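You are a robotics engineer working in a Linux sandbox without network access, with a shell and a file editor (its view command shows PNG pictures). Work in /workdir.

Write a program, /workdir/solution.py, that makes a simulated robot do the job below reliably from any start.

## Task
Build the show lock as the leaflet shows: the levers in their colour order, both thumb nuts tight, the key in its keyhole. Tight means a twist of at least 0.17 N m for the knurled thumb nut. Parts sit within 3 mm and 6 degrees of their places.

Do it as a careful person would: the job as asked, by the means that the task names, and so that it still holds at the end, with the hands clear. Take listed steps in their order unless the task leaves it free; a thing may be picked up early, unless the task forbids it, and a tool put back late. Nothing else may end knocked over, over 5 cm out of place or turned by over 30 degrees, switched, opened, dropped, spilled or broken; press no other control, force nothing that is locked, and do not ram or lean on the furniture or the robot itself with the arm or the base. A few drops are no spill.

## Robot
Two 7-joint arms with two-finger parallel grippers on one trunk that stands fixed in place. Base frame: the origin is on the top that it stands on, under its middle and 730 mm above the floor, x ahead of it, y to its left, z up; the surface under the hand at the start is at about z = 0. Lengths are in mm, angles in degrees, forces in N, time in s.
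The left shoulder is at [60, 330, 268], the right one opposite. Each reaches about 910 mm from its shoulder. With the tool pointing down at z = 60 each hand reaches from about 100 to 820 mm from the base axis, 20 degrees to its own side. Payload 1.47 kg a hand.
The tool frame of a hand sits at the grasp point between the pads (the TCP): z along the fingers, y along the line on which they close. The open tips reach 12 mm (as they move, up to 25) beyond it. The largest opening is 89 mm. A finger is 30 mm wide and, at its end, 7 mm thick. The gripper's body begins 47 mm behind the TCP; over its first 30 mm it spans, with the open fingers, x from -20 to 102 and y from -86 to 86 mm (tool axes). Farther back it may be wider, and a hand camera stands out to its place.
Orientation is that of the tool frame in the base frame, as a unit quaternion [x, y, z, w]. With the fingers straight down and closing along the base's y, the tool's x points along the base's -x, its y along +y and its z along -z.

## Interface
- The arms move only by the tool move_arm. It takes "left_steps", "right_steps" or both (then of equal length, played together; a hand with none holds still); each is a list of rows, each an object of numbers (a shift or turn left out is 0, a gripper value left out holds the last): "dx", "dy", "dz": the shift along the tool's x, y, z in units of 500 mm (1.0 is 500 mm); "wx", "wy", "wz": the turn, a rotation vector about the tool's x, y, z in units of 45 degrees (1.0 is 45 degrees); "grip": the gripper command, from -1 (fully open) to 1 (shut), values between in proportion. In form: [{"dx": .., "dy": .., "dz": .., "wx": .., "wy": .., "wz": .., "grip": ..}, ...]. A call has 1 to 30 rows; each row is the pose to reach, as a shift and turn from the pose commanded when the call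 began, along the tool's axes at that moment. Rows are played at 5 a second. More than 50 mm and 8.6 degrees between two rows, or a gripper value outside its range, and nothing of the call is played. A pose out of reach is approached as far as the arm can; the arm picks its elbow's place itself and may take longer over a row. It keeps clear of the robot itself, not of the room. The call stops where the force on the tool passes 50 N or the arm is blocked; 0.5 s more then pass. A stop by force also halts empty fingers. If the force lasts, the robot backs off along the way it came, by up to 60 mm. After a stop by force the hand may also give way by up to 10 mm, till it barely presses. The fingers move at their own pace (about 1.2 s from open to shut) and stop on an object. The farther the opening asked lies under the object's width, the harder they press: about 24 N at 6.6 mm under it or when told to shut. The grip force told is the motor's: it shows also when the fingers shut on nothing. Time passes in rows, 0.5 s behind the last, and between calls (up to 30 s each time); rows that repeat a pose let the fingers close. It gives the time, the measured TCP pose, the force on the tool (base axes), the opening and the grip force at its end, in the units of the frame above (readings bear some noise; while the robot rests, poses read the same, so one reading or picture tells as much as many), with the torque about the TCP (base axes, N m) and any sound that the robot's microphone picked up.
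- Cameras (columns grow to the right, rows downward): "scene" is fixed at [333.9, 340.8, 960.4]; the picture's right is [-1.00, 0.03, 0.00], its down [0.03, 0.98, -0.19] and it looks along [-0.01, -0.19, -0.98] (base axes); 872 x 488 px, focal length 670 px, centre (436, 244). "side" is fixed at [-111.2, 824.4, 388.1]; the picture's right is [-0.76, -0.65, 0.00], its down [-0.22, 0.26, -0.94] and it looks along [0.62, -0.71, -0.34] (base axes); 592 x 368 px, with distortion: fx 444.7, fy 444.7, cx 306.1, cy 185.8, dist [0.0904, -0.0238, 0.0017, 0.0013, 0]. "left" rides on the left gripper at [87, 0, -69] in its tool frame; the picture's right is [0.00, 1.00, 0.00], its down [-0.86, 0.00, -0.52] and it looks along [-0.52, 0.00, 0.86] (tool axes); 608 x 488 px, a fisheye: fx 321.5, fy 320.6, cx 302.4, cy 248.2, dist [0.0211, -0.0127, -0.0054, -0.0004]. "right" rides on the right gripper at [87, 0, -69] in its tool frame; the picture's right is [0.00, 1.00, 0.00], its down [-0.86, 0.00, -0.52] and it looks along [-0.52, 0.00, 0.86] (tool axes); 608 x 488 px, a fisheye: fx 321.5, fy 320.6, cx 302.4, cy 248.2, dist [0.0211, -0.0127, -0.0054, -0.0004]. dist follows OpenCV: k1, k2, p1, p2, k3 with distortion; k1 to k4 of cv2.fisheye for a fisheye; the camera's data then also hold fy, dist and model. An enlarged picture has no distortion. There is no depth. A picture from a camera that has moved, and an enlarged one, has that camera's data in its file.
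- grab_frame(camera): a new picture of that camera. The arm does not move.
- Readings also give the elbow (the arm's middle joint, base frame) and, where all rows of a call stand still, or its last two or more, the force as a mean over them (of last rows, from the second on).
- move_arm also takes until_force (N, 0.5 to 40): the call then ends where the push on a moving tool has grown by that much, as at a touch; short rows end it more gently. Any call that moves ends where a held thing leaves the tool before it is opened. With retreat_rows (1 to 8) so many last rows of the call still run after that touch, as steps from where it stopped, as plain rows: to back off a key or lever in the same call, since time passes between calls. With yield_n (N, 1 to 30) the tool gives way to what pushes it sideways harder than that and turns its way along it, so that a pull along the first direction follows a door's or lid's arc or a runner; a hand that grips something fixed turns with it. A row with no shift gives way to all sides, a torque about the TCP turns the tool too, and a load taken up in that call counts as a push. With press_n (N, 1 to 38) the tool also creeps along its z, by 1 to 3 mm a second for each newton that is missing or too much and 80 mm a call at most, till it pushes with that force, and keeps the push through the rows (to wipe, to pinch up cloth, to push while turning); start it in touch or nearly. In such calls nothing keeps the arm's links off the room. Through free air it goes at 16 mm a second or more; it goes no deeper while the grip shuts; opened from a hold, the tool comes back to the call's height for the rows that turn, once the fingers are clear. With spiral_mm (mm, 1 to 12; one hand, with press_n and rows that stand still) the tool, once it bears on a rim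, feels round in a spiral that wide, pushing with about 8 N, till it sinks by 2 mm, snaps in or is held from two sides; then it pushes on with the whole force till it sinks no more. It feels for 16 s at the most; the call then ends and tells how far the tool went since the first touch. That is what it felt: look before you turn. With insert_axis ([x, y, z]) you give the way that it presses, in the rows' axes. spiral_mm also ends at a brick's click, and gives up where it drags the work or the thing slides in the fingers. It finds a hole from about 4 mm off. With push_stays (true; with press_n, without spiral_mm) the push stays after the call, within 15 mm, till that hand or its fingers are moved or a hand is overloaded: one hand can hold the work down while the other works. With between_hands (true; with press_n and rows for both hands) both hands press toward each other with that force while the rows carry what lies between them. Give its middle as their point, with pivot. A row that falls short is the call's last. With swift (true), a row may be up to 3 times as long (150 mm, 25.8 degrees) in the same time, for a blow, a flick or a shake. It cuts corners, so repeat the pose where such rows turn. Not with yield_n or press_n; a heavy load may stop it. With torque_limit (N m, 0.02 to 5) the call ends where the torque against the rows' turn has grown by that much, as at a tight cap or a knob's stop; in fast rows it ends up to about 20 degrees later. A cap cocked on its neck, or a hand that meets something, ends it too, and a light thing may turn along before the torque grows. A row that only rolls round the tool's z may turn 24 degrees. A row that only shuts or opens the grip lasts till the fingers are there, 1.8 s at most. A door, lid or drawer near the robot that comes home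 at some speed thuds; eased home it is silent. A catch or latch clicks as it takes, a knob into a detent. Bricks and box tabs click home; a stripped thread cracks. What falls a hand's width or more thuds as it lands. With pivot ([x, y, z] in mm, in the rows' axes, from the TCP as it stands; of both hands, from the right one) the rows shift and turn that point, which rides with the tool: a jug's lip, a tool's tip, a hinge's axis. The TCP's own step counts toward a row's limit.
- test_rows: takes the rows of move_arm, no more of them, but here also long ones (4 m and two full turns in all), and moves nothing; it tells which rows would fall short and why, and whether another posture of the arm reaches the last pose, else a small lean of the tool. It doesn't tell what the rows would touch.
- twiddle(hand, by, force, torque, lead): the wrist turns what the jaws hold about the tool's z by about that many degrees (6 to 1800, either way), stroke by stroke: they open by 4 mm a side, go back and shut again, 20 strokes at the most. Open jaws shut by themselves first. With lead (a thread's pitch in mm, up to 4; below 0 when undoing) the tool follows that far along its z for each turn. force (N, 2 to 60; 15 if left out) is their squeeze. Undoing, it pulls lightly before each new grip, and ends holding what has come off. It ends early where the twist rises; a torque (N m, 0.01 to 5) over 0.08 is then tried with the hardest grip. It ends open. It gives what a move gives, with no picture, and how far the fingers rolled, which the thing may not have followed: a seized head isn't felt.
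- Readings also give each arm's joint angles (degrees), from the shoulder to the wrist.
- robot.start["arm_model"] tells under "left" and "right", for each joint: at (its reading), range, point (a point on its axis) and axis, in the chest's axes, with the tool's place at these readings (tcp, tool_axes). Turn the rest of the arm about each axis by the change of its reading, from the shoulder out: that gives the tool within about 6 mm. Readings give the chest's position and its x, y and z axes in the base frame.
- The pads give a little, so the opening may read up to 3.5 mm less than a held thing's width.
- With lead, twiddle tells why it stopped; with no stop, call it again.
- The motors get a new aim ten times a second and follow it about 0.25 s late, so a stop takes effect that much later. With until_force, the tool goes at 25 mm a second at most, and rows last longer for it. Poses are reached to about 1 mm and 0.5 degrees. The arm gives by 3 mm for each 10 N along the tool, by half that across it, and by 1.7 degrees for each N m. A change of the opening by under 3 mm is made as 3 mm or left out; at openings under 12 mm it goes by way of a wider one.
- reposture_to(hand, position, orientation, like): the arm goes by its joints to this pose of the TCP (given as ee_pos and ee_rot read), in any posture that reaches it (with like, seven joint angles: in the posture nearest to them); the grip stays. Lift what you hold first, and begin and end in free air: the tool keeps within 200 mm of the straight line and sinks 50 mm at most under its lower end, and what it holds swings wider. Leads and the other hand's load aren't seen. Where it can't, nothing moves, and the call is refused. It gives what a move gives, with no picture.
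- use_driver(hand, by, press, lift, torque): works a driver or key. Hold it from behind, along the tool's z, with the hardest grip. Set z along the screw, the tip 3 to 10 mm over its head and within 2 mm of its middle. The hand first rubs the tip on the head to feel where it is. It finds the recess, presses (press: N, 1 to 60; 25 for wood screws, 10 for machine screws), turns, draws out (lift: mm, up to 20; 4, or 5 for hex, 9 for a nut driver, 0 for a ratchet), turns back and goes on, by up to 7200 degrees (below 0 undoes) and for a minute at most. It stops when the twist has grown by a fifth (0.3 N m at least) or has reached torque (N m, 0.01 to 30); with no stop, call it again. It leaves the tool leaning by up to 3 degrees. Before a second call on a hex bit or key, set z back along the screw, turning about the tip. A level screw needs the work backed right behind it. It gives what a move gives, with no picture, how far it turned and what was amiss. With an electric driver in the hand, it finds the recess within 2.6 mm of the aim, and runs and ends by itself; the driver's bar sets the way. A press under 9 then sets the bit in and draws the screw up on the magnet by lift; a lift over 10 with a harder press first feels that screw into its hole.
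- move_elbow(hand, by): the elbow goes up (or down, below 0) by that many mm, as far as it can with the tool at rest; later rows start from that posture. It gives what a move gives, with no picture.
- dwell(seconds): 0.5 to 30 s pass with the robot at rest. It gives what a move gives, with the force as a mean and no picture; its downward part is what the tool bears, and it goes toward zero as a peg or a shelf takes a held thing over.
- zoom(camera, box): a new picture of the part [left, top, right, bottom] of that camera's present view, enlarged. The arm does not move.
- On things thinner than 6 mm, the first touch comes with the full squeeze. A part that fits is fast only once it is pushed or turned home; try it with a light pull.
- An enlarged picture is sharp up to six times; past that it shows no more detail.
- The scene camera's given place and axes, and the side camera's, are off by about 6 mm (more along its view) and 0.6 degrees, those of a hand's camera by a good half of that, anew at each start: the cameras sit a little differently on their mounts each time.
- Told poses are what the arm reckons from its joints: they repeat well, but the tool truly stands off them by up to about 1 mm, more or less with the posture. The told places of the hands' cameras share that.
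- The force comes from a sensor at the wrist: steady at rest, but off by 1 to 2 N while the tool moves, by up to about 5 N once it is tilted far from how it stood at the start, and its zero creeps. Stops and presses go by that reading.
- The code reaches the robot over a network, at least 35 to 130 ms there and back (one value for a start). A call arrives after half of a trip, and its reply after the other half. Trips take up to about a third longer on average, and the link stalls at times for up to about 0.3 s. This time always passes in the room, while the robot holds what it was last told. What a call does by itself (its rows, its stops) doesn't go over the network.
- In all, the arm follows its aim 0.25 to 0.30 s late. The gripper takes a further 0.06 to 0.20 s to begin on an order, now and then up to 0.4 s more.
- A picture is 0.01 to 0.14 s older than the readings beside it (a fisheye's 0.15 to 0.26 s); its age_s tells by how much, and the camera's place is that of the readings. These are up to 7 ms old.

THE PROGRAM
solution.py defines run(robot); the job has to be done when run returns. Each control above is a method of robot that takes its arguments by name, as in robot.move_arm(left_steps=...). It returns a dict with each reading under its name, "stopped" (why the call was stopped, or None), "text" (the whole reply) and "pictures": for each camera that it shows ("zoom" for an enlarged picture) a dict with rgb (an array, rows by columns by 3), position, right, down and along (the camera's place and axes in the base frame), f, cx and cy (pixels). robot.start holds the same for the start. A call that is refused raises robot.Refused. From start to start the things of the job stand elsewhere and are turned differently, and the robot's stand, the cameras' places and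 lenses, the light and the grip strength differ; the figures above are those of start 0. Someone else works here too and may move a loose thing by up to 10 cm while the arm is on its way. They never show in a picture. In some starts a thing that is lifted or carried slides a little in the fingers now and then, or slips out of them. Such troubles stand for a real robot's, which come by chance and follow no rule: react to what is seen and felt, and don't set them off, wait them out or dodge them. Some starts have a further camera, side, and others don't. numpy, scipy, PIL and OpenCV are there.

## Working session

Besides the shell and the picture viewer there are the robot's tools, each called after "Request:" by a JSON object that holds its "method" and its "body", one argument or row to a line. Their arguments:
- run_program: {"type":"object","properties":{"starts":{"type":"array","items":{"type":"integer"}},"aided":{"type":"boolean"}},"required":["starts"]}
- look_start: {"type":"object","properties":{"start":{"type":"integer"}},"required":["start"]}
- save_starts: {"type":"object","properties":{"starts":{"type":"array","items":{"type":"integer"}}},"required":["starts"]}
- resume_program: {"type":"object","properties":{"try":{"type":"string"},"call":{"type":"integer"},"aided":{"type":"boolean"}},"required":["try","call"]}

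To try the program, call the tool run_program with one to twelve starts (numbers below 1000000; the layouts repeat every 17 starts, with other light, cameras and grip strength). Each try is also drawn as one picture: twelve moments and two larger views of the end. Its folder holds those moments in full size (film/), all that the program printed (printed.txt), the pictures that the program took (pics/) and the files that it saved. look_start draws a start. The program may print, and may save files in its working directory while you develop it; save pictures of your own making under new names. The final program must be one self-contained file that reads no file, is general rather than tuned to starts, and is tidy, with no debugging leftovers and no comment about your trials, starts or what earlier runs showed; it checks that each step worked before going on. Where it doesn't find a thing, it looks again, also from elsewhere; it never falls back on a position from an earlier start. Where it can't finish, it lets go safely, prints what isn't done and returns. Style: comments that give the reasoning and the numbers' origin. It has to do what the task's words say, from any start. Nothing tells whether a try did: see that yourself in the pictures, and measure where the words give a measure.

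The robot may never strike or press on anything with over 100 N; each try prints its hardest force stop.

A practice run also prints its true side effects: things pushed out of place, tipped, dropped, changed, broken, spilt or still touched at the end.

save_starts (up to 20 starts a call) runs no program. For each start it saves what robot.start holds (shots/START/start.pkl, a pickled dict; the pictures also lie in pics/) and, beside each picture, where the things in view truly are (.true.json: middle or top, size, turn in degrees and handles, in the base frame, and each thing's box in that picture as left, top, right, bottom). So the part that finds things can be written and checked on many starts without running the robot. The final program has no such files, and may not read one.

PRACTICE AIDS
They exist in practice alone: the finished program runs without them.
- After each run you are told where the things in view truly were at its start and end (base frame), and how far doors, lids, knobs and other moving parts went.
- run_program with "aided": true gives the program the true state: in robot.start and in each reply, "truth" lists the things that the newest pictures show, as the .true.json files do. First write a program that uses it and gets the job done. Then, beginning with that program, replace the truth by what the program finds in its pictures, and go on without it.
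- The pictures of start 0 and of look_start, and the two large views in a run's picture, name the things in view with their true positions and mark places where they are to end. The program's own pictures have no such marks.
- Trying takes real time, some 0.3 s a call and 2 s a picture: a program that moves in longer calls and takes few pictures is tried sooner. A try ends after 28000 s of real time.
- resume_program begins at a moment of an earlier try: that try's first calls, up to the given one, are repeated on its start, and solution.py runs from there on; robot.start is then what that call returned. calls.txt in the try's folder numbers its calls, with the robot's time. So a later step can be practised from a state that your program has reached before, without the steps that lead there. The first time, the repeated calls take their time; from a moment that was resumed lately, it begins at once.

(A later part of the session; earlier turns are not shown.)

View /workdir/m0.png

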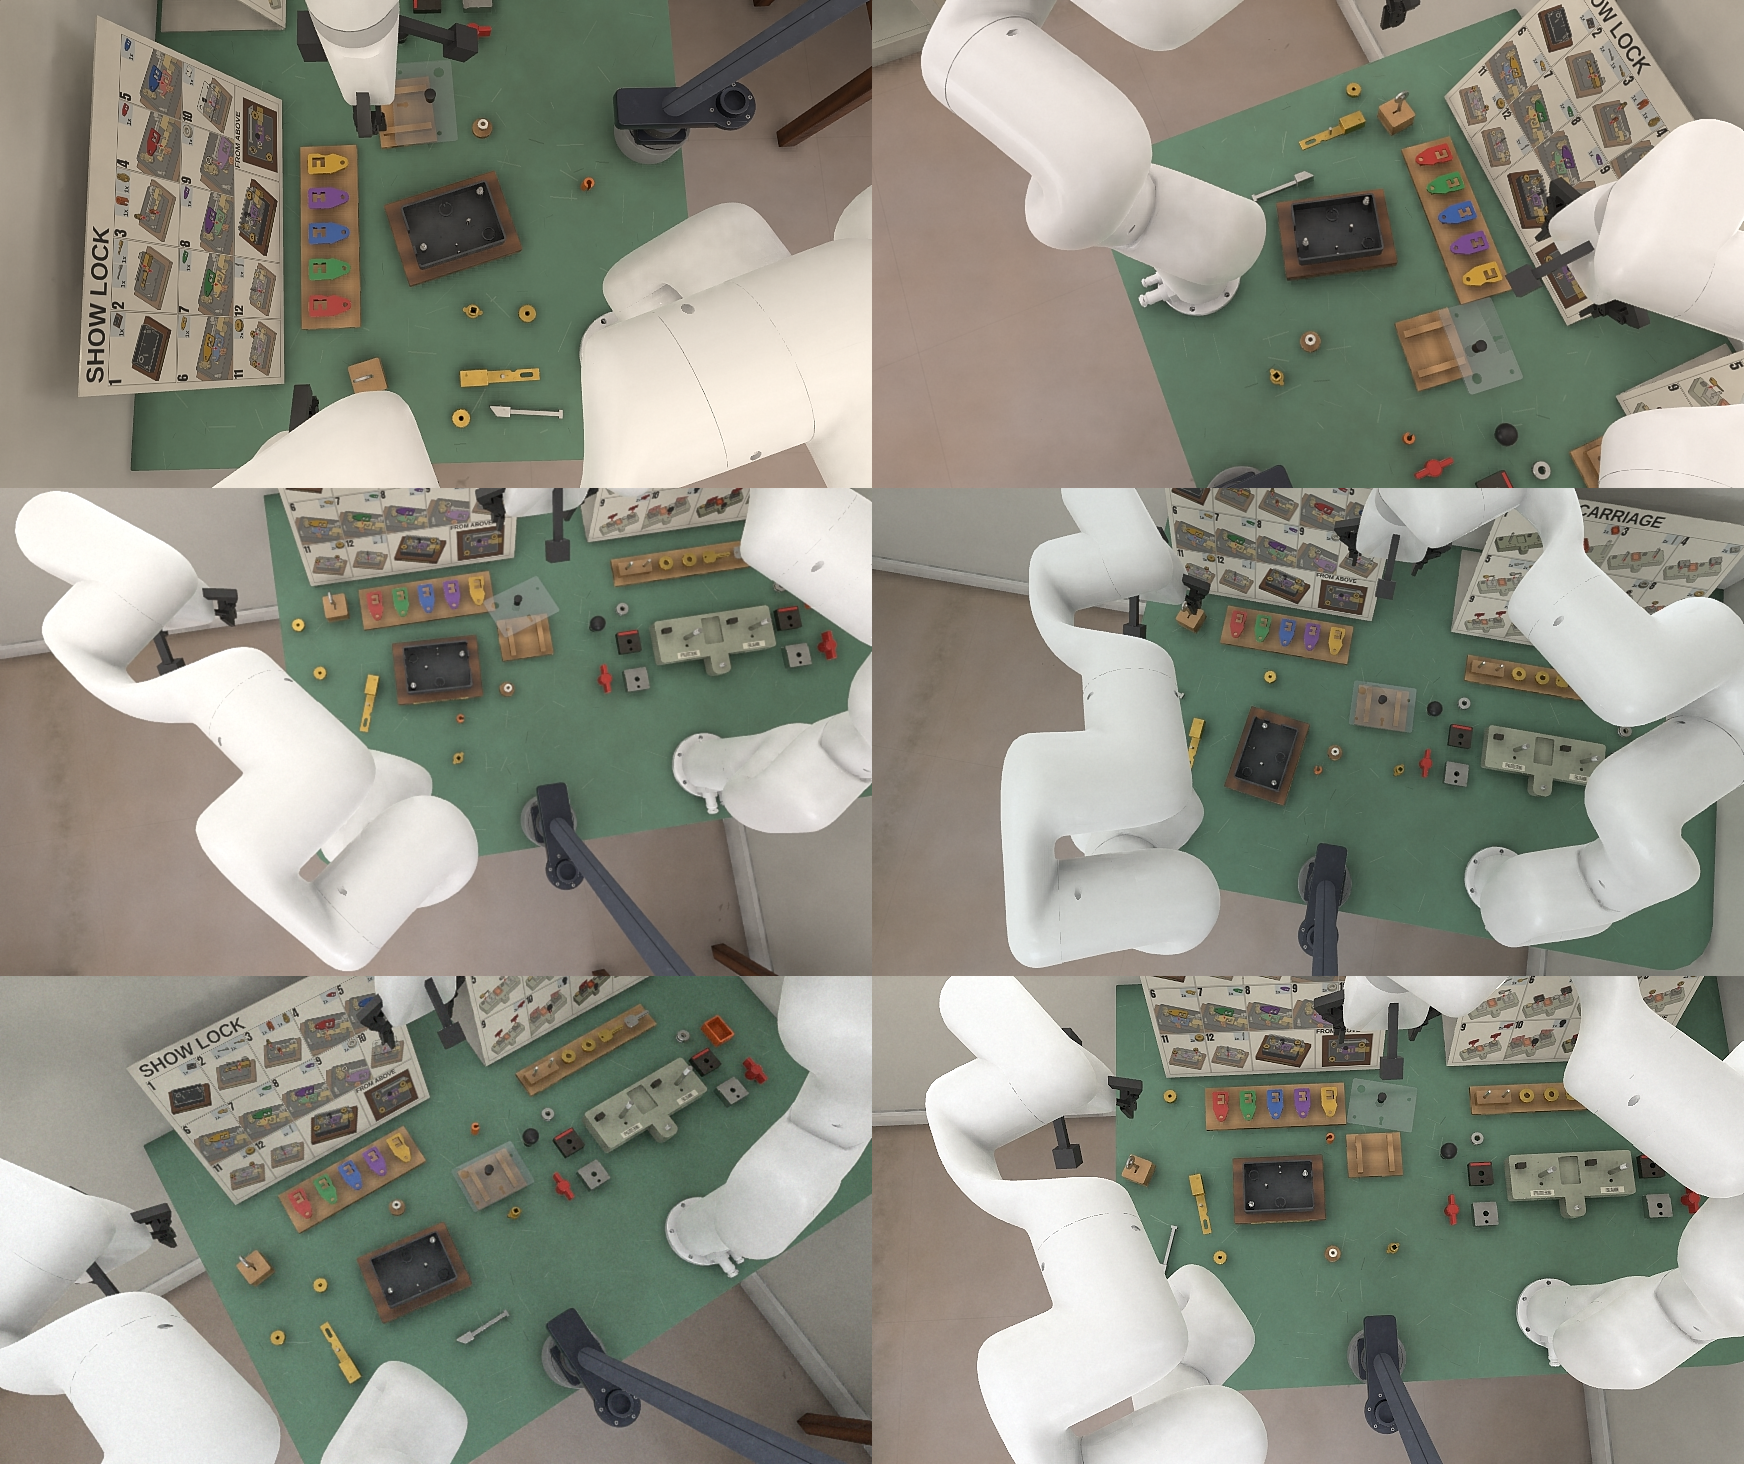

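View /workdir/m1.png

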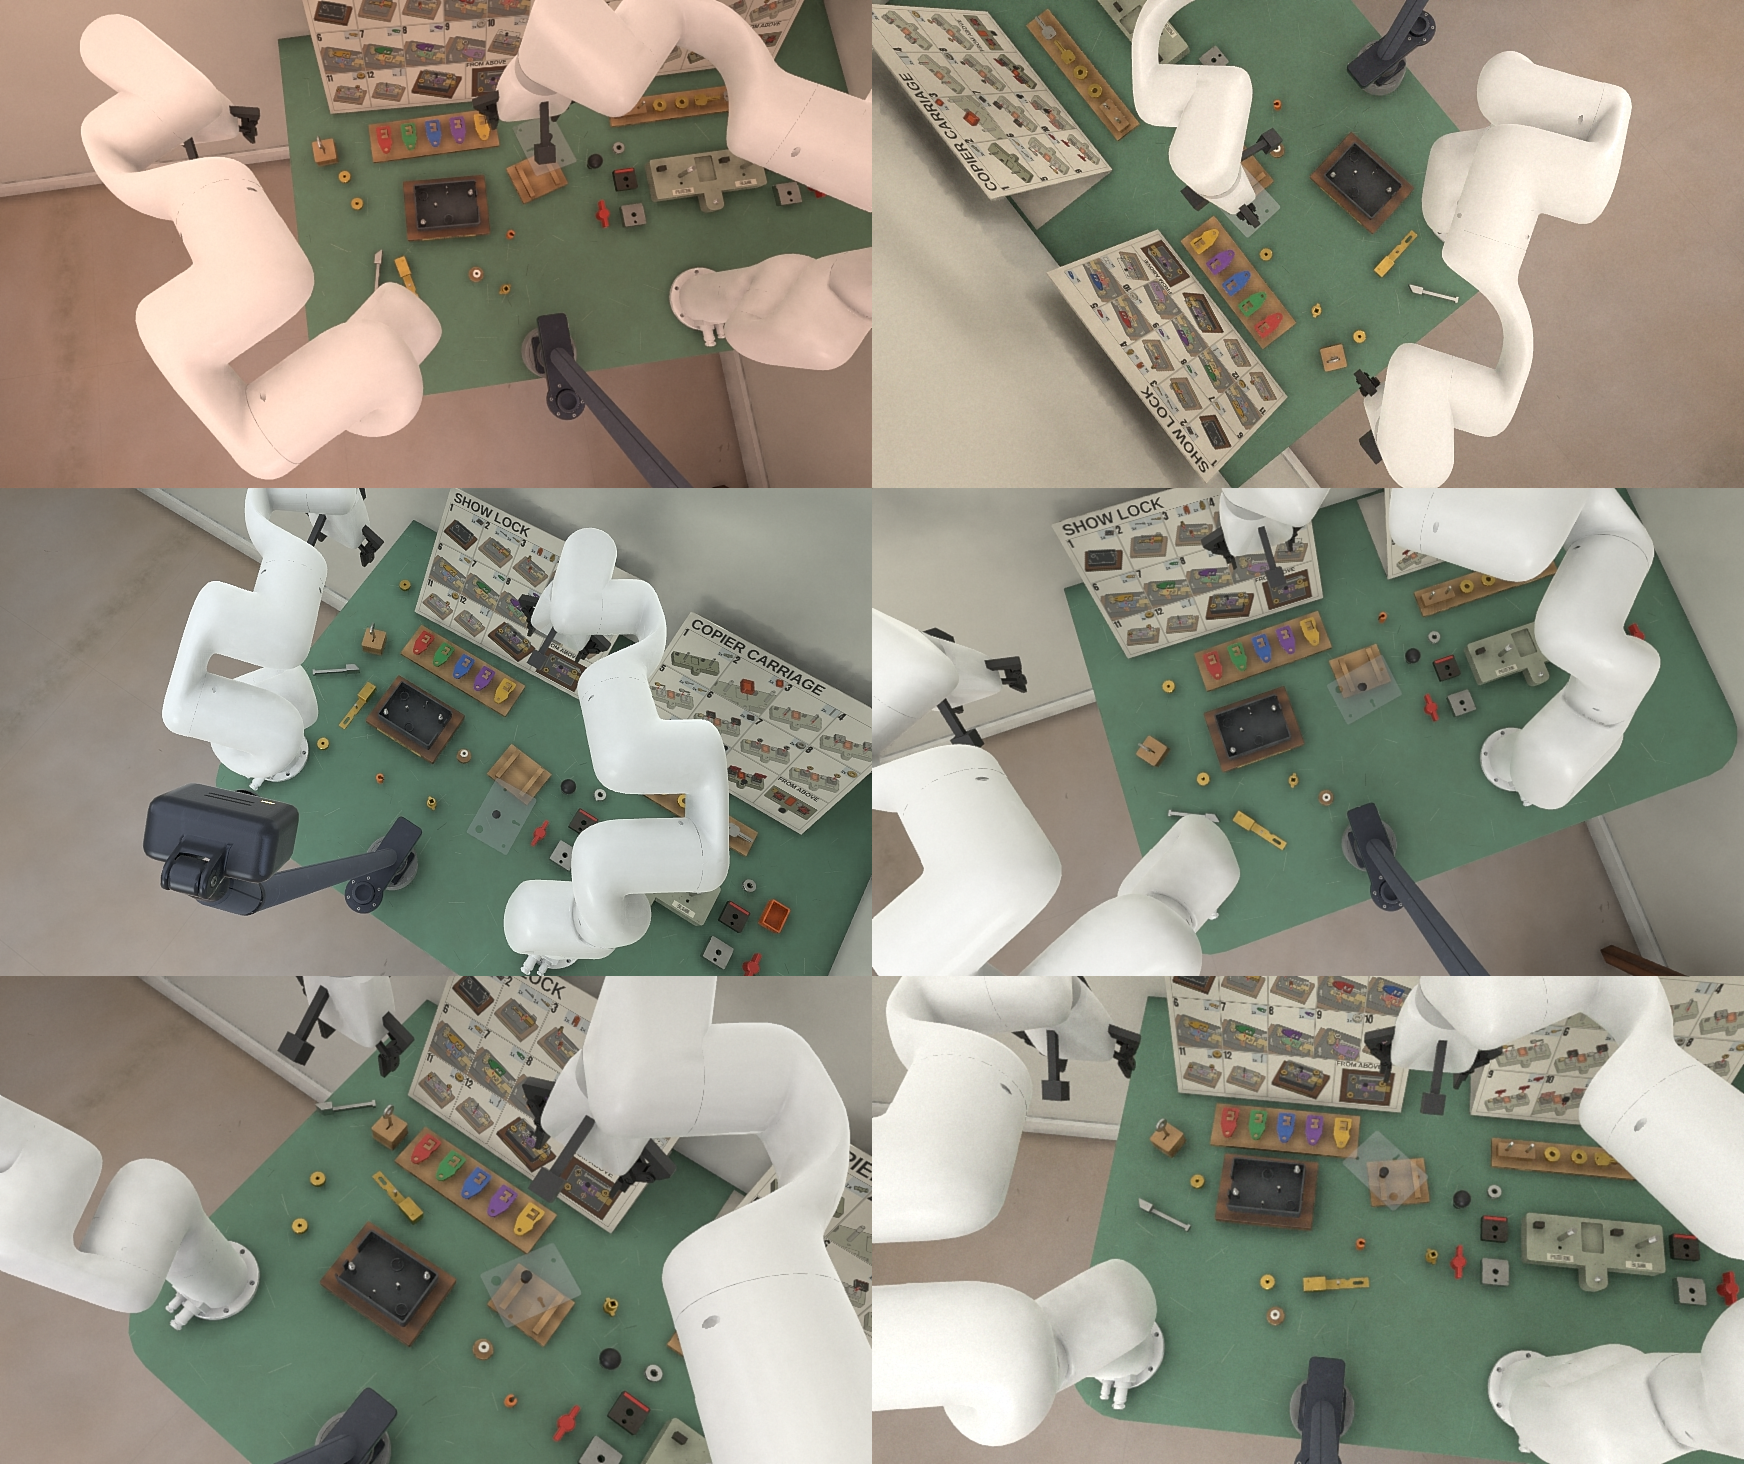

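View /workdir/m2.png

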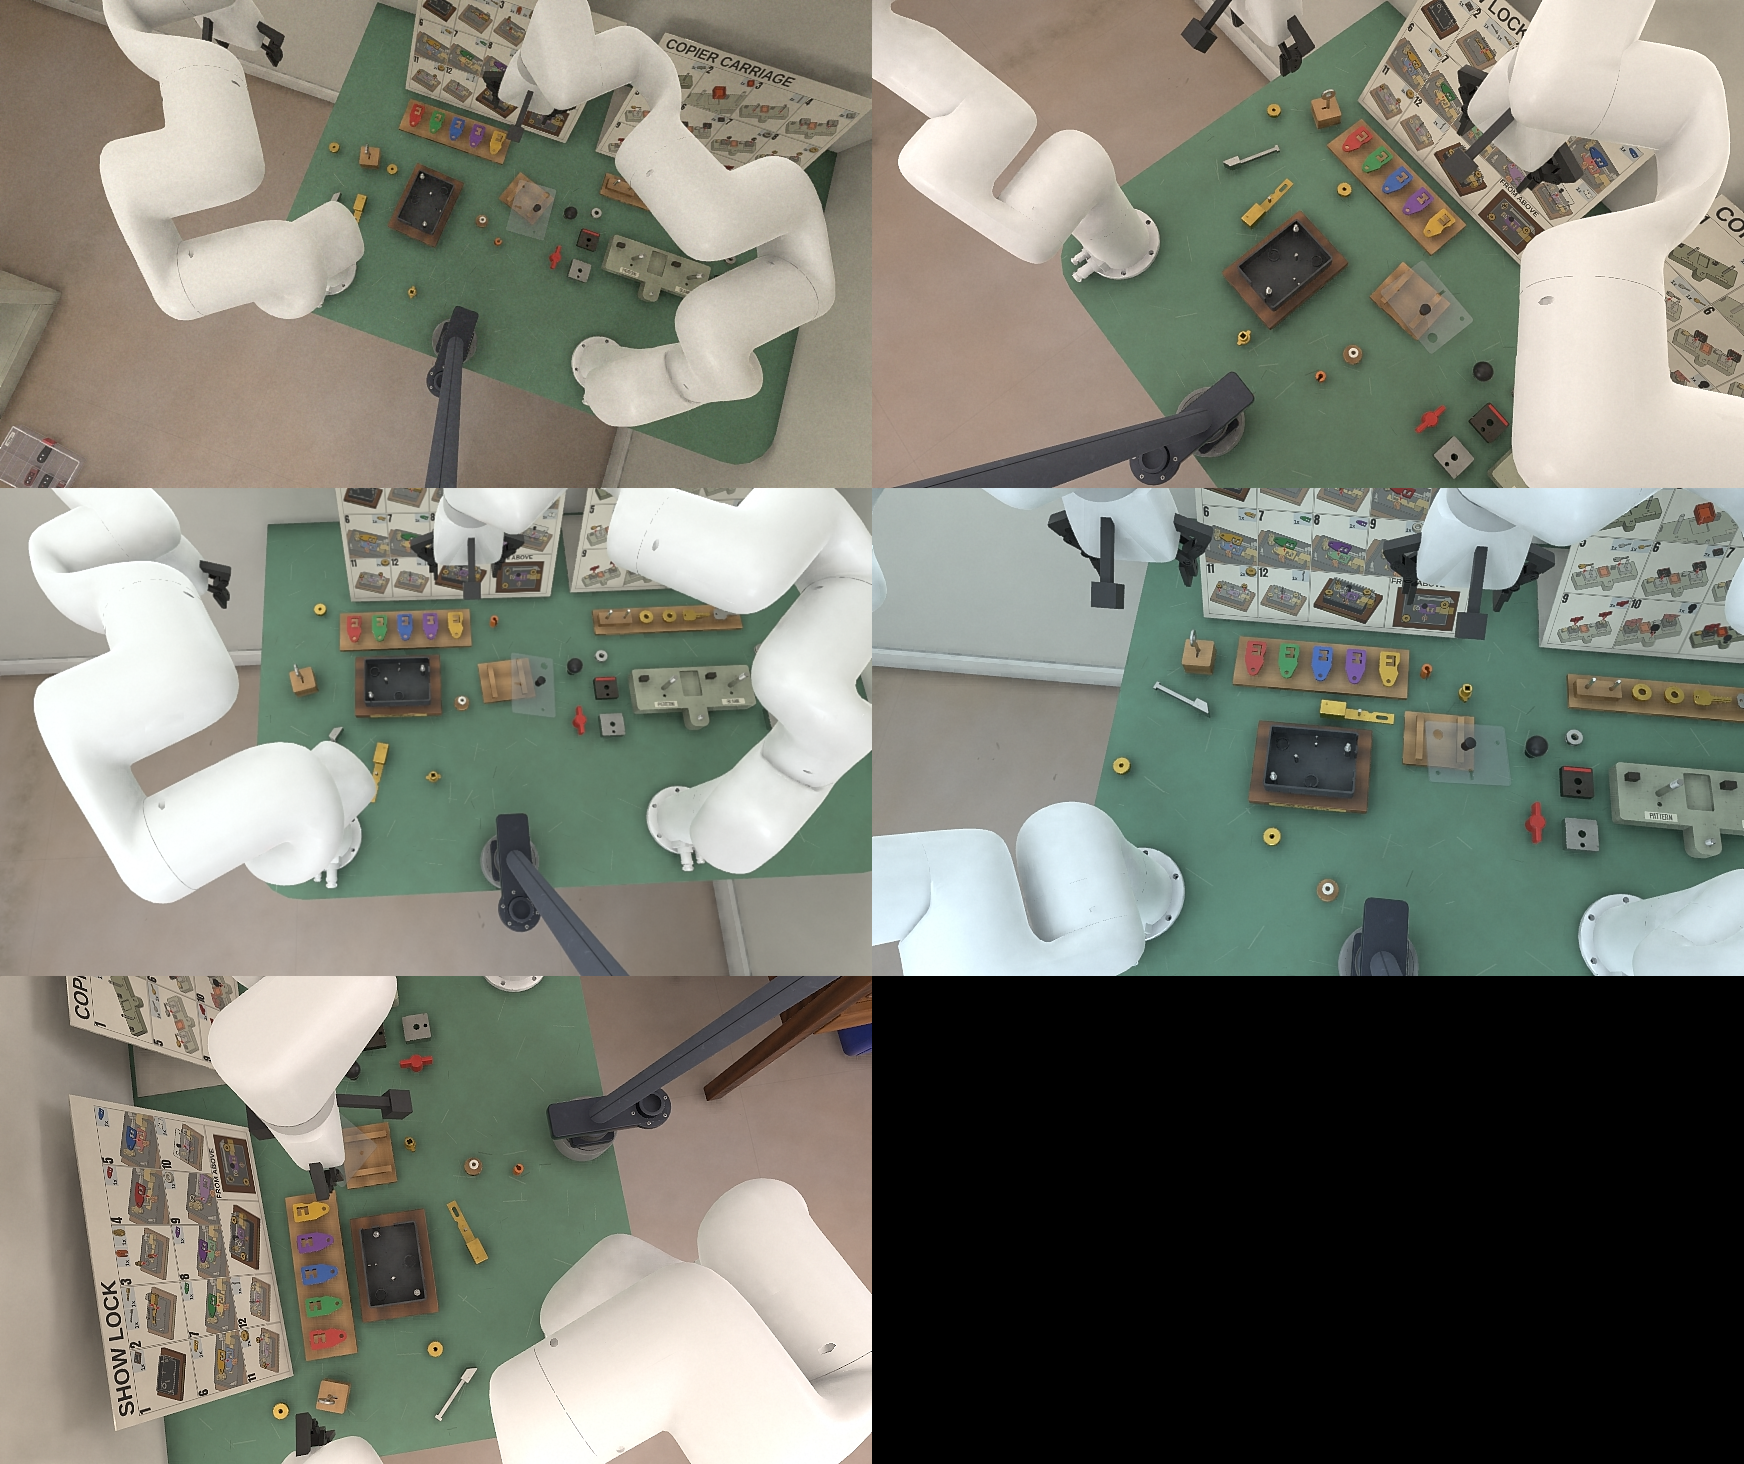

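```bash
cd /workdir; python3 - <<'E'
import json,glob,pickle
names={}
for n in range(17):
    T={}
    for f in glob.glob(f'shots/{n}/pics/*.true.json'):
        for t in json.load(open(f))['things']:
            T[(t['name'],tuple(t['centre']))]=t
    for (nm,c),t in T.items():
        names.setdefault(nm,[]).append((n,t))
    s=pickle.load(open(f'shots/{n}/start.pkl','rb'))
    print(n,s['left_ee_pos'],s['right_ee_pos'],s['chest position'],list(s['pictures']), s['arm_model']['left']['point'][0],s['arm_model']['right']['point'][0])
for nm,l in names.items():
    print(nm, l[0][1]['size'], l[0][1]['foot_top_z'])
    print('   ',' '.join(f"{n}:({t['centre'][0]:.0f},{t['centre'][1]:.0f},{t['centre'][2]:.0f};{t['yaw']:.0f}{'' if not t['tilt'] else ' t%d'%t['tilt']})" for n,t in l))
E
```

```text
0 [435.5, 438.7, 342.8] [389.7, 40.9, 292.9] [0.1, -0.2, 268.0] ['scene', 'right', 'left', 'side'] [60.0, 330.0, 0.0] [60.0, -330.0, 0.0]
1 [405.2, 496.6, 293.5] [455.3, 83.8, 266.4] [0.1, -0.0, 268.0] ['scene', 'right', 'left', 'side'] [60.0, 330.0, 0.0] [60.0, -330.0, 0.0]
2 [390.1, 508.2, 317.0] [462.3, 14.5, 342.5] [-0.0, -0.0, 268.0] ['scene', 'right', 'left', 'side'] [60.0, 330.0, 0.0] [60.0, -330.0, 0.0]
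3 [413.4, 338.2, 252.6] [531.3, 1.2, 272.9] [0.1, -0.2, 268.1] ['scene', 'right', 'left', 'side'] [60.0, 330.0, 0.0] [60.0, -330.0, 0.0]
4 [435.1, 470.4, 268.4] [534.1, -22.0, 281.9] [0.0, -0.2, 268.0] ['scene', 'right', 'left', 'side'] [60.0, 330.0, 0.0] [60.0, -330.0, 0.0]
5 [382.8, 403.1, 297.5] [462.7, 10.8, 335.2] [-0.1, -0.1, 268.0] ['scene', 'right', 'left', 'side'] [60.0, 330.0, 0.0] [60.0, -330.0, 0.0]
6 [427.0, 512.2, 269.1] [390.3, 30.9, 285.7] [-0.1, -0.0, 267.9] ['scene', 'right', 'left', 'side'] [60.0, 330.0, 0.0] [60.0, -330.0, 0.0]
7 [407.2, 472.6, 335.5] [388.5, 50.6, 279.9] [-0.0, -0.0, 268.1] ['scene', 'right', 'left', 'side'] [60.0, 330.0, 0.0] [60.0, -330.0, 0.0]
8 [398.6, 355.2, 306.2] [459.3, -56.6, 271.8] [-0.1, 0.1, 268.0] ['scene', 'right', 'left', 'side'] [60.0, 330.0, 0.0] [60.0, -330.0, 0.0]
9 [416.8, 486.7, 280.3] [520.8, 28.6, 244.6] [-0.1, -0.1, 268.1] ['scene', 'right', 'left', 'side'] [60.0, 330.0, 0.0] [60.0, -330.0, 0.0]
10 [376.0, 270.3, 300.6] [389.2, -42.1, 333.7] [-0.1, 0.1, 267.8] ['scene', 'right', 'left', 'side'] [60.0, 330.0, 0.0] [60.0, -330.0, 0.0]
11 [443.4, 375.3, 248.3] [454.2, -89.3, 281.3] [-0.0, 0.2, 268.0] ['scene', 'right', 'left', 'side'] [60.0, 330.0, 0.0] [60.0, -330.0, 0.0]
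12 [368.0, 524.6, 325.8] [461.9, 35.3, 253.7] [0.1, 0.1, 268.1] ['scene', 'right', 'left', 'side'] [60.0, 330.0, 0.0] [60.0, -330.0, 0.0]
13 [360.4, 290.1, 334.3] [462.4, -16.0, 354.4] [-0.2, -0.0, 268.0] ['scene', 'right', 'left', 'side'] [60.0, 330.0, 0.0] [60.0, -330.0, 0.0]
14 [408.9, 493.5, 271.4] [458.5, 63.5, 248.3] [-0.0, -0.0, 268.0] ['scene', 'right', 'left', 'side'] [60.0, 330.0, 0.0] [60.0, -330.0, 0.0]
15 [391.5, 310.4, 294.9] [389.4, -38.1, 295.2] [-0.1, -0.1, 268.1] ['scene', 'right', 'left', 'side'] [60.0, 330.0, 0.0] [60.0, -330.0, 0.0]
16 [438.0, 416.7, 312.9] [390.2, 32.8, 307.0] [0.0, -0.1, 268.0] ['scene', 'right', 'left', 'side'] [60.0, 330.0, 0.0] [60.0, -330.0, 0.0]
show lock case [170.0, 124.0, 62.0] [0.0, 62.0]
    0:(297,143,31;17) 1:(277,305,31;165) 2:(327,168,31;-92) 3:(220,153,31;-7) 4:(267,154,31;82) 5:(314,161,31;-90) 6:(318,158,31;-93) 7:(173,157,31;99) 8:(276,131,31;-90) 9:(284,137,31;-90) 10:(216,118,31;93) 11:(355,130,31;90) 12:(277,167,31;175) 13:(242,117,31;-179) 14:(349,191,31;-91) 15:(264,111,31;-90) 16:(347,174,31;-91)
lock bolt [112.0, 22.0, 20.0] [0.0, 21.0]
    0:(237,355,10;2) 1:(345,472,10;1) 2:(281,314,10;-19) 3:(212,304,10;-3) 4:(215,333,10;-178) 5:(292,308,10;10) 6:(172,254,10;13) 7:(208,308,10;8) 8:(233,252,10;-1) 9:(91,189,10;39) 10:(339,202,10;-102) 11:(203,-6,10;99) 12:(192,314,10;3) 13:(296,230,10;-171) 14:(175,236,10;-14) 15:(355,50,10;88) 16:(221,138,10;108)
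red lock lever [58.0, 30.0, 3.0] [18.0, 21.0]
    0:(473,252,20;1) 1:(473,362,20;-7) 2:(472,271,20;0) 3:(478,265,20;0) 4:(478,265,20;0) 5:(478,265,20;0) 6:(478,265,20;0) 7:(489,260,20;-1) 8:(428,215,20;0) 9:(431,173,20;1) 10:(428,215,20;0) 11:(478,215,20;0) 12:(478,265,20;0) 13:(487,219,20;0) 14:(474,277,20;0) 15:(428,215,20;0) 16:(467,273,20;0)
blue lock lever [58.0, 30.0, 3.0] [18.0, 21.0]
    0:(475,148,20;1) 1:(461,259,20;-7) 2:(472,167,20;0) 3:(478,161,20;0) 4:(478,161,20;0) 5:(478,161,20;0) 6:(478,161,20;0) 7:(487,156,20;-1) 8:(428,111,20;0) 9:(433,69,20;1) 10:(428,111,20;0) 11:(478,111,20;0) 12:(478,161,20;0) 13:(487,115,20;0) 14:(473,173,20;0) 15:(428,111,20;0) 16:(467,169,20;0)
gold lock lever [58.0, 30.0, 3.0] [18.0, 21.0]
    0:(477,44,20;1) 1:(449,155,20;-7) 2:(473,64,20;-2) 3:(478,57,20;0) 4:(478,57,20;0) 5:(478,57,20;0) 6:(478,57,20;0) 7:(485,52,20;-1) 8:(428,7,20;0) 9:(434,-35,20;1) 10:(428,7,20;0) 11:(478,7,20;0) 12:(478,57,20;0) 13:(487,11,20;0) 14:(472,69,20;0) 15:(428,7,20;0) 16:(468,65,20;0)
green lock lever [58.0, 30.0, 3.0] [18.0, 21.0]
    0:(474,200,20;1) 1:(467,310,20;-7) 2:(472,219,20;0) 3:(478,213,20;0) 4:(478,213,20;0) 5:(478,213,20;0) 6:(478,213,20;0) 7:(488,208,20;-1) 8:(428,163,20;0) 9:(432,121,20;1) 10:(428,163,20;0) 11:(478,163,20;0) 12:(478,213,20;0) 13:(487,167,20;0) 14:(473,225,20;0) 15:(428,163,20;0) 16:(467,221,20;0)
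purple lock lever [58.0, 30.0, 3.0] [18.0, 21.0]
    0:(476,96,20;1) 1:(455,207,20;-7) 2:(472,115,20;0) 3:(478,109,20;0) 4:(478,109,20;0) 5:(478,109,20;0) 6:(478,109,20;0) 7:(486,104,20;-1) 8:(428,59,20;0) 9:(433,17,20;1) 10:(428,59,20;0) 11:(478,59,20;0) 12:(478,109,20;0) 13:(487,63,20;0) 14:(473,121,20;0) 15:(428,59,20;0) 16:(467,117,20;0)
pivot collar [15.0, 14.0, 5.0] [18.0, 23.0]
    0:(249,-11,21;-89) 1:(175,168,21;-77) 2:(269,35,21;-58) 3:(250,21,21;-88) 4:(387,119,21;-106) 5:(188,67,21;-127) 6:(173,117,21;-117) 7:(263,-2,21;-101) 8:(265,2,21;-93) 9:(110,47,21;-122) 10:(224,-57,21;-70) 11:(139,90,21;-122) 12:(286,28,21;-96) 13:(235,-60,21;-120) 14:(309,66,21;-89) 15:(90,72,21;-96) 16:(192,31,21;-65)
latch bar [102.0, 14.0, 20.0] [0.0, 20.0]
    0:(203,405,10;-4) 1:(233,413,10;0) 2:(171,409,10;41) 3:(328,395,10;69) 4:(121,102,10;90) 5:(205,372,10;165) 6:(199,317,10;-12) 7:(203,416,10;-53) 8:(276,338,10;-53) 9:(160,300,10;-115) 10:(418,379,10;137) 11:(293,307,10;69) 12:(185,376,10;-2) 13:(327,316,10;164) 14:(226,334,10;-34) 15:(355,318,10;-112) 16:(280,390,10;-133)
handle follower [19.0, 28.0, 32.0] [0.0, 32.0]
    0:(272,264,16;77) 1:(109,139,16;-165) 2:(146,153,16;40) 3:(236,-110,16;-118) 4:(263,-57,16;-8) 5:(193,-45,16;33) 6:(135,64,16;31) 7:(403,297,16;124) 8:(143,2,16;-38) 9:(162,96,16;61) 10:(390,-171,16;139) 11:(265,-164,16;115) 12:(71,127,16;96) 13:(118,70,16;101) 14:(161,129,16;-175) 15:(401,-110,16;-88) 16:(291,-22,16;21)
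keyway sleeve [15.0, 15.0, 23.0] [0.0, 23.0]
    0:(98,82,12;-179) 1:(245,-12,12;129) 2:(223,138,12;-17) 3:(209,48,12;95) 4:(442,-86,12;-19) 5:(408,60,12;-165) 6:(243,35,12;-38) 7:(206,-72,12;57) 8:(128,118,12;14) 9:(419,-185,12;-173) 10:(186,-132,12;76) 11:(275,-42,12;-8) 12:(249,-22,12;60) 13:(172,-55,12;-73) 14:(482,-10,12;-59) 15:(433,-50,12;-67) 16:(119,49,12;33)
clear lock cover [128.0, 92.0, 23.0] [18.0, 41.0]
    0:(335,-47,30;93) 1:(403,64,22;84 t14) 2:(432,-19,25;-71 t12) 3:(358,-59,30;-88) 4:(343,-61,30;-94) 5:(473,-46,12;-102) 6:(426,-65,25;-168 t13) 7:(379,37,27;94 t14) 8:(197,-130,21;3 t9) 9:(284,-97,27;-80 t17) 10:(344,-57,30;-28) 11:(413,-75,30;50) 12:(348,-73,30;-177) 13:(376,-79,30;87) 14:(337,-79,26;176 t15) 15:(302,-116,28;-83 t14) 16:(420,-43,26;129 t11)
show lock key [6.0, 26.0, 78.0] [6.0, 84.0]
    0:(423,353,45;-74 t2) 1:(455,454,45;-82 t2) 2:(485,351,45;-88 t2) 3:(480,363,45;-109 t2) 4:(420,390,45;-81 t2) 5:(363,421,45;-114 t2) 6:(472,392,45;-86 t2) 7:(436,388,45;-115 t2) 8:(378,307,45;-71 t2) 9:(307,340,45;-52 t2) 10:(427,285,45;-89 t2) 11:(437,320,45;-119 t2) 12:(343,334,45;-76 t2) 13:(488,298,45;-113 t2) 14:(367,378,45;-77 t2) 15:(427,302,45;-90 t2) 16:(474,363,45;-109 t2)
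knurled thumb nut [24.0, 23.0, 13.0] [0.0, 13.0]
    0:(293,411,7;116) 0:(195,269,7;-70) 1:(109,411,7;8) 1:(410,528,7;-134) 2:(460,432,7;80) 2:(356,401,7;48) 3:(386,425,7;-146) 3:(381,178,7;17) 4:(332,307,7;-117) 4:(291,412,7;154) 5:(506,363,7;64) 5:(191,275,7;-107) 6:(352,340,7;-103) 6:(413,359,7;-90) 7:(411,149,7;134) 7:(369,390,7;-81) 8:(533,332,7;58) 8:(125,261,7;74) 9:(422,273,7;28) 9:(222,262,7;-143) 10:(282,323,7;35) 10:(202,289,7;-109) 11:(193,110,7;-60) 11:(362,257,7;-20) 12:(333,274,7;15) 12:(338,426,7;176) 13:(416,364,7;52) 13:(412,163,7;20) 14:(137,380,7;-56) 14:(526,349,7;168) 15:(238,389,7;91) 15:(155,156,7;87) 16:(559,375,7;145) 16:(301,318,7;103)
cover rest [104.0, 84.0, 18.0] [0.0, 18.0]
    0:(364,-38,9;-84) 2:(369,-18,9;-90) 7:(350,-8,9;-89)
key block [44.0, 44.0, 30.0] [0.0, 30.0]
    1:(452,453,15;-82) 3:(477,364,15;-109) 4:(417,390,15;-81) 5:(361,422,15;-114) 6:(469,392,15;-86) 10:(424,285,15;-89) 11:(434,321,15;-119) 15:(424,302,15;-90) 16:(472,364,15;-109)
show lock leaflet [420.0, 193.0, 265.0] [0.0, 265.0]
    8:(596,72,133;-88) 9:(601,124,133;-91) 12:(638,107,133;-90) 13:(646,75,133;-90) 14:(638,74,133;-91)
```

```bash
cd /workdir; cat > solution.py <<'E'
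import numpy as np, pickle, json
from scipy.spatial.transform import Rotation as Rot
from PIL import Image

def down(yaw):
    # tool pointing down; yaw = direction of tool's -x in base
    return Rot.from_euler('z',yaw,degrees=True)*Rot.from_quat([0,1,0,0])

def run(robot):
    s=robot.start
    print(s.get('truth'))
    print([m for m in dir(robot) if not m.startswith('_')])
    def save(name,r):
        for k,p in r['pictures'].items():
            Image.fromarray(p['rgb']).save(f'{name}_{k}.png')
            pickle.dump(p,open(f'{name}_{k}.pkl','wb'))
    r=robot.reposture_to(hand='right',position=[400,-150,330],orientation=list(down(0).as_quat()))
    print(r['text'])
    # leaflet from the scene camera
    for i,(l,t) in enumerate([(80,270),(80,160),(80,40),(170,270),(170,160),(170,60)]):
        r=robot.zoom(camera='scene',box=[l,t,l+130,t+130])
        print(r['text'], {k:(v if k!='rgb' else v.shape) for k,v in r['pictures']['zoom'].items()})
        save(f'z{i}',r)
    R=down(0)*Rot.from_euler('y',-75,degrees=True)
    print(R.as_matrix())
    r=robot.reposture_to(hand='left',position=[400,150,260],orientation=list(R.as_quat()))
    print(r['text'])
    r=robot.grab_frame(camera='left'); save('a',r); print(r['text'])
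E
```

```text
(no output)
```

Request:
{"method": "run_program", "body": {
  "starts": [0],
  "aided": true
}}

```text
start 0: the program ran to its end; ended at 9 s after 9 calls; force stops 0; side effects: none; picture: runs/002_start0/film.png
truly, at the start (base frame, mm): show lock case middle [297.0, 143.0, 31.0], turned 17.0 degrees; lock bolt middle [237.0, 355.0, 10.0], turned 2.0 degrees; red lock lever middle [473.0, 252.0, 20.0], turned 1.0 degrees; blue lock lever middle [475.0, 148.0, 20.0], turned 1.0 degrees; gold lock lever middle [477.0, 44.0, 20.0], turned 1.0 degrees; green lock lever middle [474.0, 200.0, 20.0], turned 1.0 degrees; purple lock lever middle [476.0, 96.0, 20.0], turned 1.0 degrees; pivot collar middle [249.0, -11.0, 21.0], turned -89.0 degrees; latch bar middle [203.0, 405.0, 10.0], turned -4.0 degrees; handle follower middle [272.0, 264.0, 16.0], turned 77.0 degrees; keyway sleeve middle [98.0, 82.0, 12.0], turned -179.0 degrees; clear lock cover middle [335.0, -47.0, 30.0], turned 93.0 degrees; show lock key middle [423.0, 353.0, 45.0], turned -74.0 degrees; knurled thumb nut middle [293.0, 411.0, 7.0], turned 116.0 degrees; knurled thumb nut middle [195.0, 269.0, 7.0], turned -70.0 degrees; cover rest middle [364.0, -38.0, 9.0], turned -84.0 degrees
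truly, at the end (base frame, mm): show lock case middle [297.0, 143.0, 31.0], turned 17.0 degrees; lock bolt middle [237.0, 355.0, 10.0], turned 2.0 degrees; red lock lever middle [473.0, 252.0, 20.0], turned 1.0 degrees; blue lock lever middle [475.0, 148.0, 20.0], turned 1.0 degrees; gold lock lever middle [477.0, 44.0, 20.0], turned 1.0 degrees; green lock lever middle [474.0, 200.0, 20.0], turned 1.0 degrees; purple lock lever middle [476.0, 96.0, 20.0], turned 1.0 degrees; pivot collar middle [249.0, -11.0, 21.0], turned -89.0 degrees; latch bar middle [203.0, 405.0, 10.0], turned -4.0 degrees; handle follower middle [272.0, 264.0, 16.0], turned 77.0 degrees; keyway sleeve middle [98.0, 82.0, 12.0], turned -179.0 degrees; clear lock cover middle [335.0, -47.0, 30.0], turned 93.0 degrees; show lock key middle [423.0, 353.0, 45.0], turned -74.0 degrees; knurled thumb nut middle [293.0, 411.0, 7.0], turned 116.0 degrees; knurled thumb nut middle [195.0, 269.0, 7.0], turned -70.0 degrees; lever rack middle [476.0, 148.0, 9.0], turned -89.0 degrees
0.    ]), 'down': array([ 0.0264,  0.9817, -0.1885]), 'along': array([-0.0051, -0.1884, -0.9821]), 'f': 2516.5, 'cx': 1528.4, 'cy': -97.6, 'age_s': 0.028, 'rgb': (488, 872, 3)}
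3.75 times; it has an f, cx and cy of its own {'position': array([333.9, 340.8, 960.4]), 'right': array([-0.9996,  0.0269,  0.    ]), 'down': array([ 0.0264,  0.9817, -0.1885]), 'along': array([-0.0051, -0.1884, -0.9821]), 'f': 2516.5, 'cx': 1528.4, 'cy': 315.3, 'age_s': 0.024, 'rgb': (488, 872, 3)}
3.75 times; it has an f, cx and cy of its own {'position': array([333.9, 340.8, 960.4]), 'right': array([-0.9996,  0.0269,  0.    ]), 'down': array([ 0.0264,  0.9817, -0.1885]), 'along': array([-0.0051, -0.1884, -0.9821]), 'f': 2516.5, 'cx': 1528.4, 'cy': 765.8, 'age_s': 0.022, 'rgb': (488, 872, 3)}
3.75 times; it has an f, cx and cy of its own {'position': array([333.9, 340.8, 960.4]), 'right': array([-0.9996,  0.0269,  0.    ]), 'down': array([ 0.0264,  0.9817, -0.1885]), 'along': array([-0.0051, -0.1884, -0.9821]), 'f': 2516.5, 'cx': 1190.5, 'cy': -97.6, 'age_s': 0.021, 'rgb': (488, 872, 3)}
3.75 times; it has an f, cx and cy of its own {'position': array([333.9, 340.8, 960.4]), 'right': array([-0.9996,  0.0269,  0.    ]), 'down': array([ 0.0264,  0.9817, -0.1885]), 'along': array([-0.0051, -0.1884, -0.9821]), 'f': 2516.5, 'cx': 1190.5, 'cy': 315.3, 'age_s': 0.04, 'rgb': (488, 872, 3)}
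3.75 times; it has an f, cx and cy of its own {'position': array([333.9, 340.8, 960.4]), 'right': array([-0.9996,  0.0269,  0.    ]), 'down': array([ 0.0264,  0.9817, -0.1885]), 'along': array([-0.0051, -0.1884, -0.9821]), 'f': 2516.5, 'cx': 1190.5, 'cy': 690.7, 'age_s': 0.049, 'rgb': (488, 872, 3)}
[[-0.25881905  0.          0.96592583]
 [ 0.          1.          0.        ]
 [-0.96592583  0.         -0.25881905]]
time_s: 8.5
left_ee_pos: [400.0, 149.5, 259.7]
left_ee_rot: [0.002, 0.793, 0.0, 0.609]
left_wrist_force: [0.5, 0.0, 0.1]
left_torque: [-0.03, 0.14, -0.01]
left_finger_gap: 88.7
left_grip_force: 0.1
left_joint angles: [-3.3, -53.2, 42.4, 165.2, -107.2, 12.6, -33.7]
left_elbow: [-149.0, 282.1, 474.9]
right_ee_pos: [400.2, -148.8, 329.6]
right_ee_rot: [-0.002, 1.0, 0.0, 0.001]
right_wrist_force: [0.0, -0.1, -0.1]
right_torque: [0.01, -0.01, 0.01]
right_finger_gap: 88.7
right_grip_force: 0.0
right_joint angles: [50.2, -19.4, -18.4, 118.7, -6.2, 79.8, -146.4]
right_elbow: [40.9, -379.1, 561.0]
chest position: [0.1, -0.2, 268.0]
chest axes: [[1.0, 0.0, 0.0], [0.0, 1.0, 0.0], [0.0, 0.0, 1.0]]
taken
```

```bash
cd /workdir; ls -R runs | head -60; head -c 1500 runs/002_start0/printed.txt; cat runs/002_start0/calls.txt
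```

```text
runs:
002_start0

runs/002_start0:
a_left.pkl
a_left.png
calls.txt
film
film.png
pics
printed.txt
solution.py
z0_zoom.pkl
z0_zoom.png
z1_zoom.pkl
z1_zoom.png
z2_zoom.pkl
z2_zoom.png
z3_zoom.pkl
z3_zoom.png
z4_zoom.pkl
z4_zoom.png
z5_zoom.pkl
z5_zoom.png

runs/002_start0/film:
00_0s.png
01_0s.png
02_0s.png
03_8s.png
04_8s.png
05_8s.png
06_8s.png
07_8s.png
08_8s.png
09_9s.png
10_9s.png
11_9s.png

runs/002_start0/pics:
000_left.json
000_left.png
000_right.json
000_right.png
000_scene.json
000_scene.png
000_side.json
000_side.png
002_zoom.json
002_zoom.png
003_zoom.json
003_zoom.png
004_zoom.json
004_zoom.png
005_zoom.json
005_zoom.png
006_zoom.json
006_zoom.png
007_zoom.json
007_zoom.png
[{'name': 'show lock case', 'centre': [297.0, 143.0, 31.0], 'size': [170.0, 124.0, 62.0], 'yaw': 17.0, 'tilt': 0, 'foot_top_z': [0.0, 62.0]}, {'name': 'lock bolt', 'centre': [237.0, 355.0, 10.0], 'size': [112.0, 22.0, 20.0], 'yaw': 2.0, 'tilt': 0, 'foot_top_z': [0.0, 21.0]}, {'name': 'red lock lever', 'centre': [473.0, 252.0, 20.0], 'size': [58.0, 30.0, 3.0], 'yaw': 1.0, 'tilt': 0, 'foot_top_z': [18.0, 21.0]}, {'name': 'blue lock lever', 'centre': [475.0, 148.0, 20.0], 'size': [58.0, 30.0, 3.0], 'yaw': 1.0, 'tilt': 0, 'foot_top_z': [18.0, 21.0]}, {'name': 'gold lock lever', 'centre': [477.0, 44.0, 20.0], 'size': [58.0, 30.0, 3.0], 'yaw': 1.0, 'tilt': 0, 'foot_top_z': [18.0, 21.0]}, {'name': 'green lock lever', 'centre': [474.0, 200.0, 20.0], 'size': [58.0, 30.0, 3.0], 'yaw': 1.0, 'tilt': 0, 'foot_top_z': [18.0, 21.0]}, {'name': 'purple lock lever', 'centre': [476.0, 96.0, 20.0], 'size': [58.0, 30.0, 3.0], 'yaw': 1.0, 'tilt': 0, 'foot_top_z': [18.0, 21.0]}, {'name': 'pivot collar', 'centre': [249.0, -11.0, 21.0], 'size': [15.0, 14.0, 5.0], 'yaw': -89.0, 'tilt': 0, 'foot_top_z':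 [18.0, 23.0]}, {'name': 'latch bar', 'centre': [203.0, 405.0, 10.0], 'size': [102.0, 14.0, 20.0], 'yaw': -4.0, 'tilt': 0, 'foot_top_z': [0.0, 20.0]}, {'name': 'handle follower', 'centre': [272.0, 264.0, 16.0], 'size': [19.0, 28.0, 32.0], 'yaw': 77.0, 'tilt': 0, 'foot_top_z': [0.0, 32.0]}, {'name': 'keyway sleeve', 'centre': [98.0, 82.0, 12.0], 'size': [15.0, 15.0, 23.0], 'yaw': -179.0, 'tilt': 0, 'foot_1 2.0 s reposture_to
2 2.1 s zoom
3 2.4 s zoom
4 2.7 s zoom
5 3.0 s zoom
6 3.4 s zoom
7 3.7 s zoom
8 8.5 s reposture_to
9 8.5 s grab_frame
```

View /workdir/runs/002_start0/film.png

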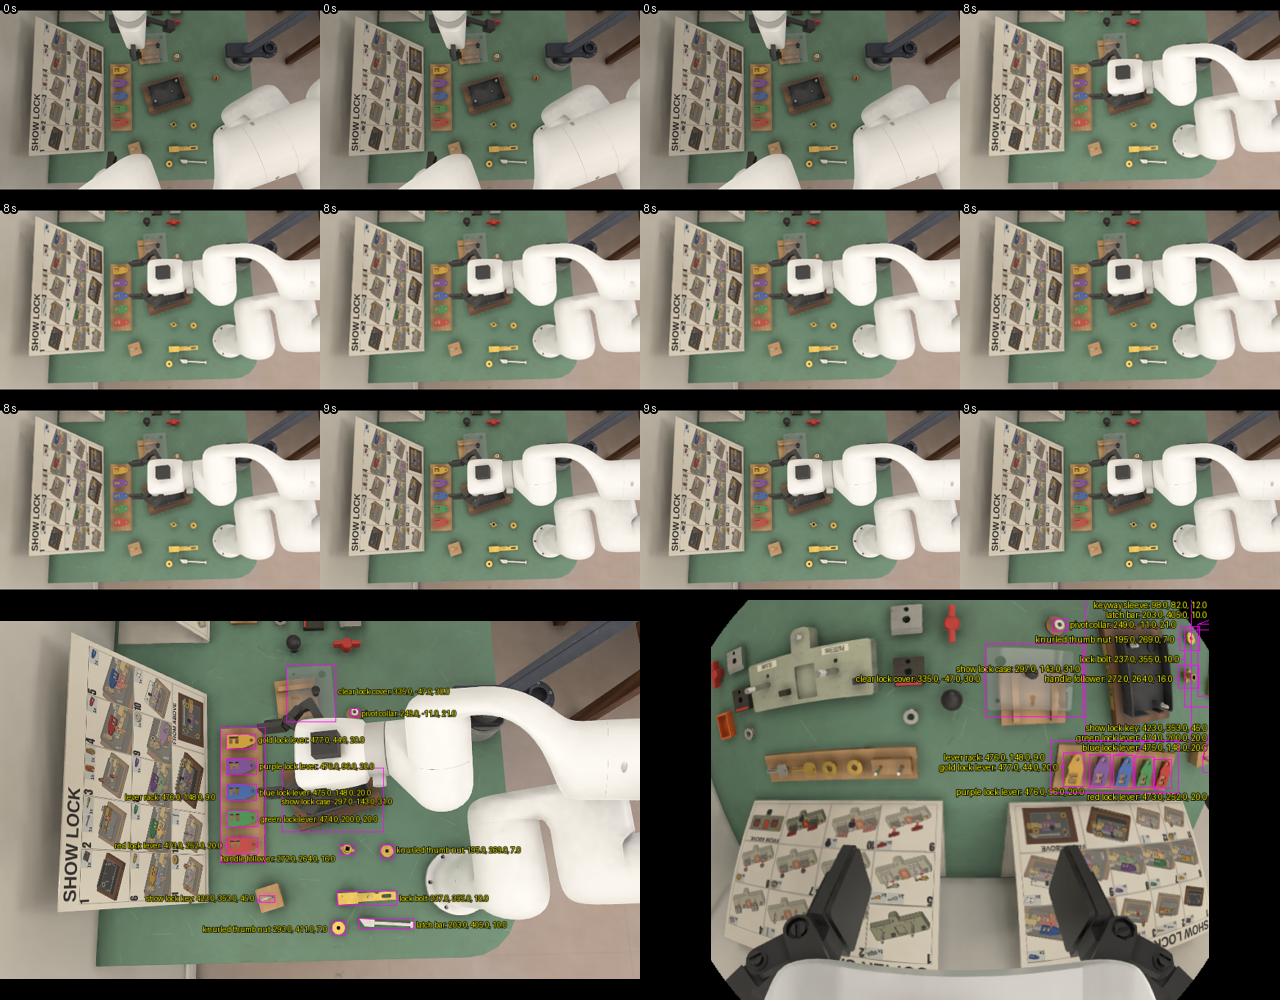

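```bash
cd /workdir/runs/002_start0; python3 - <<'E'
from PIL import Image
W=Image.new('RGB',(488*3,872*2))
for i in range(6):
    im=Image.open(f'z{i}_zoom.png').rotate(-90,expand=True)
    W.paste(im,((i%3)*488,(i//3)*872))
W.save('/workdir/m.png')
E
grep -n "__\|\[" printed.txt | sed -n 2p | head -c 600
```

```text
2:['Refused', 'start']
```

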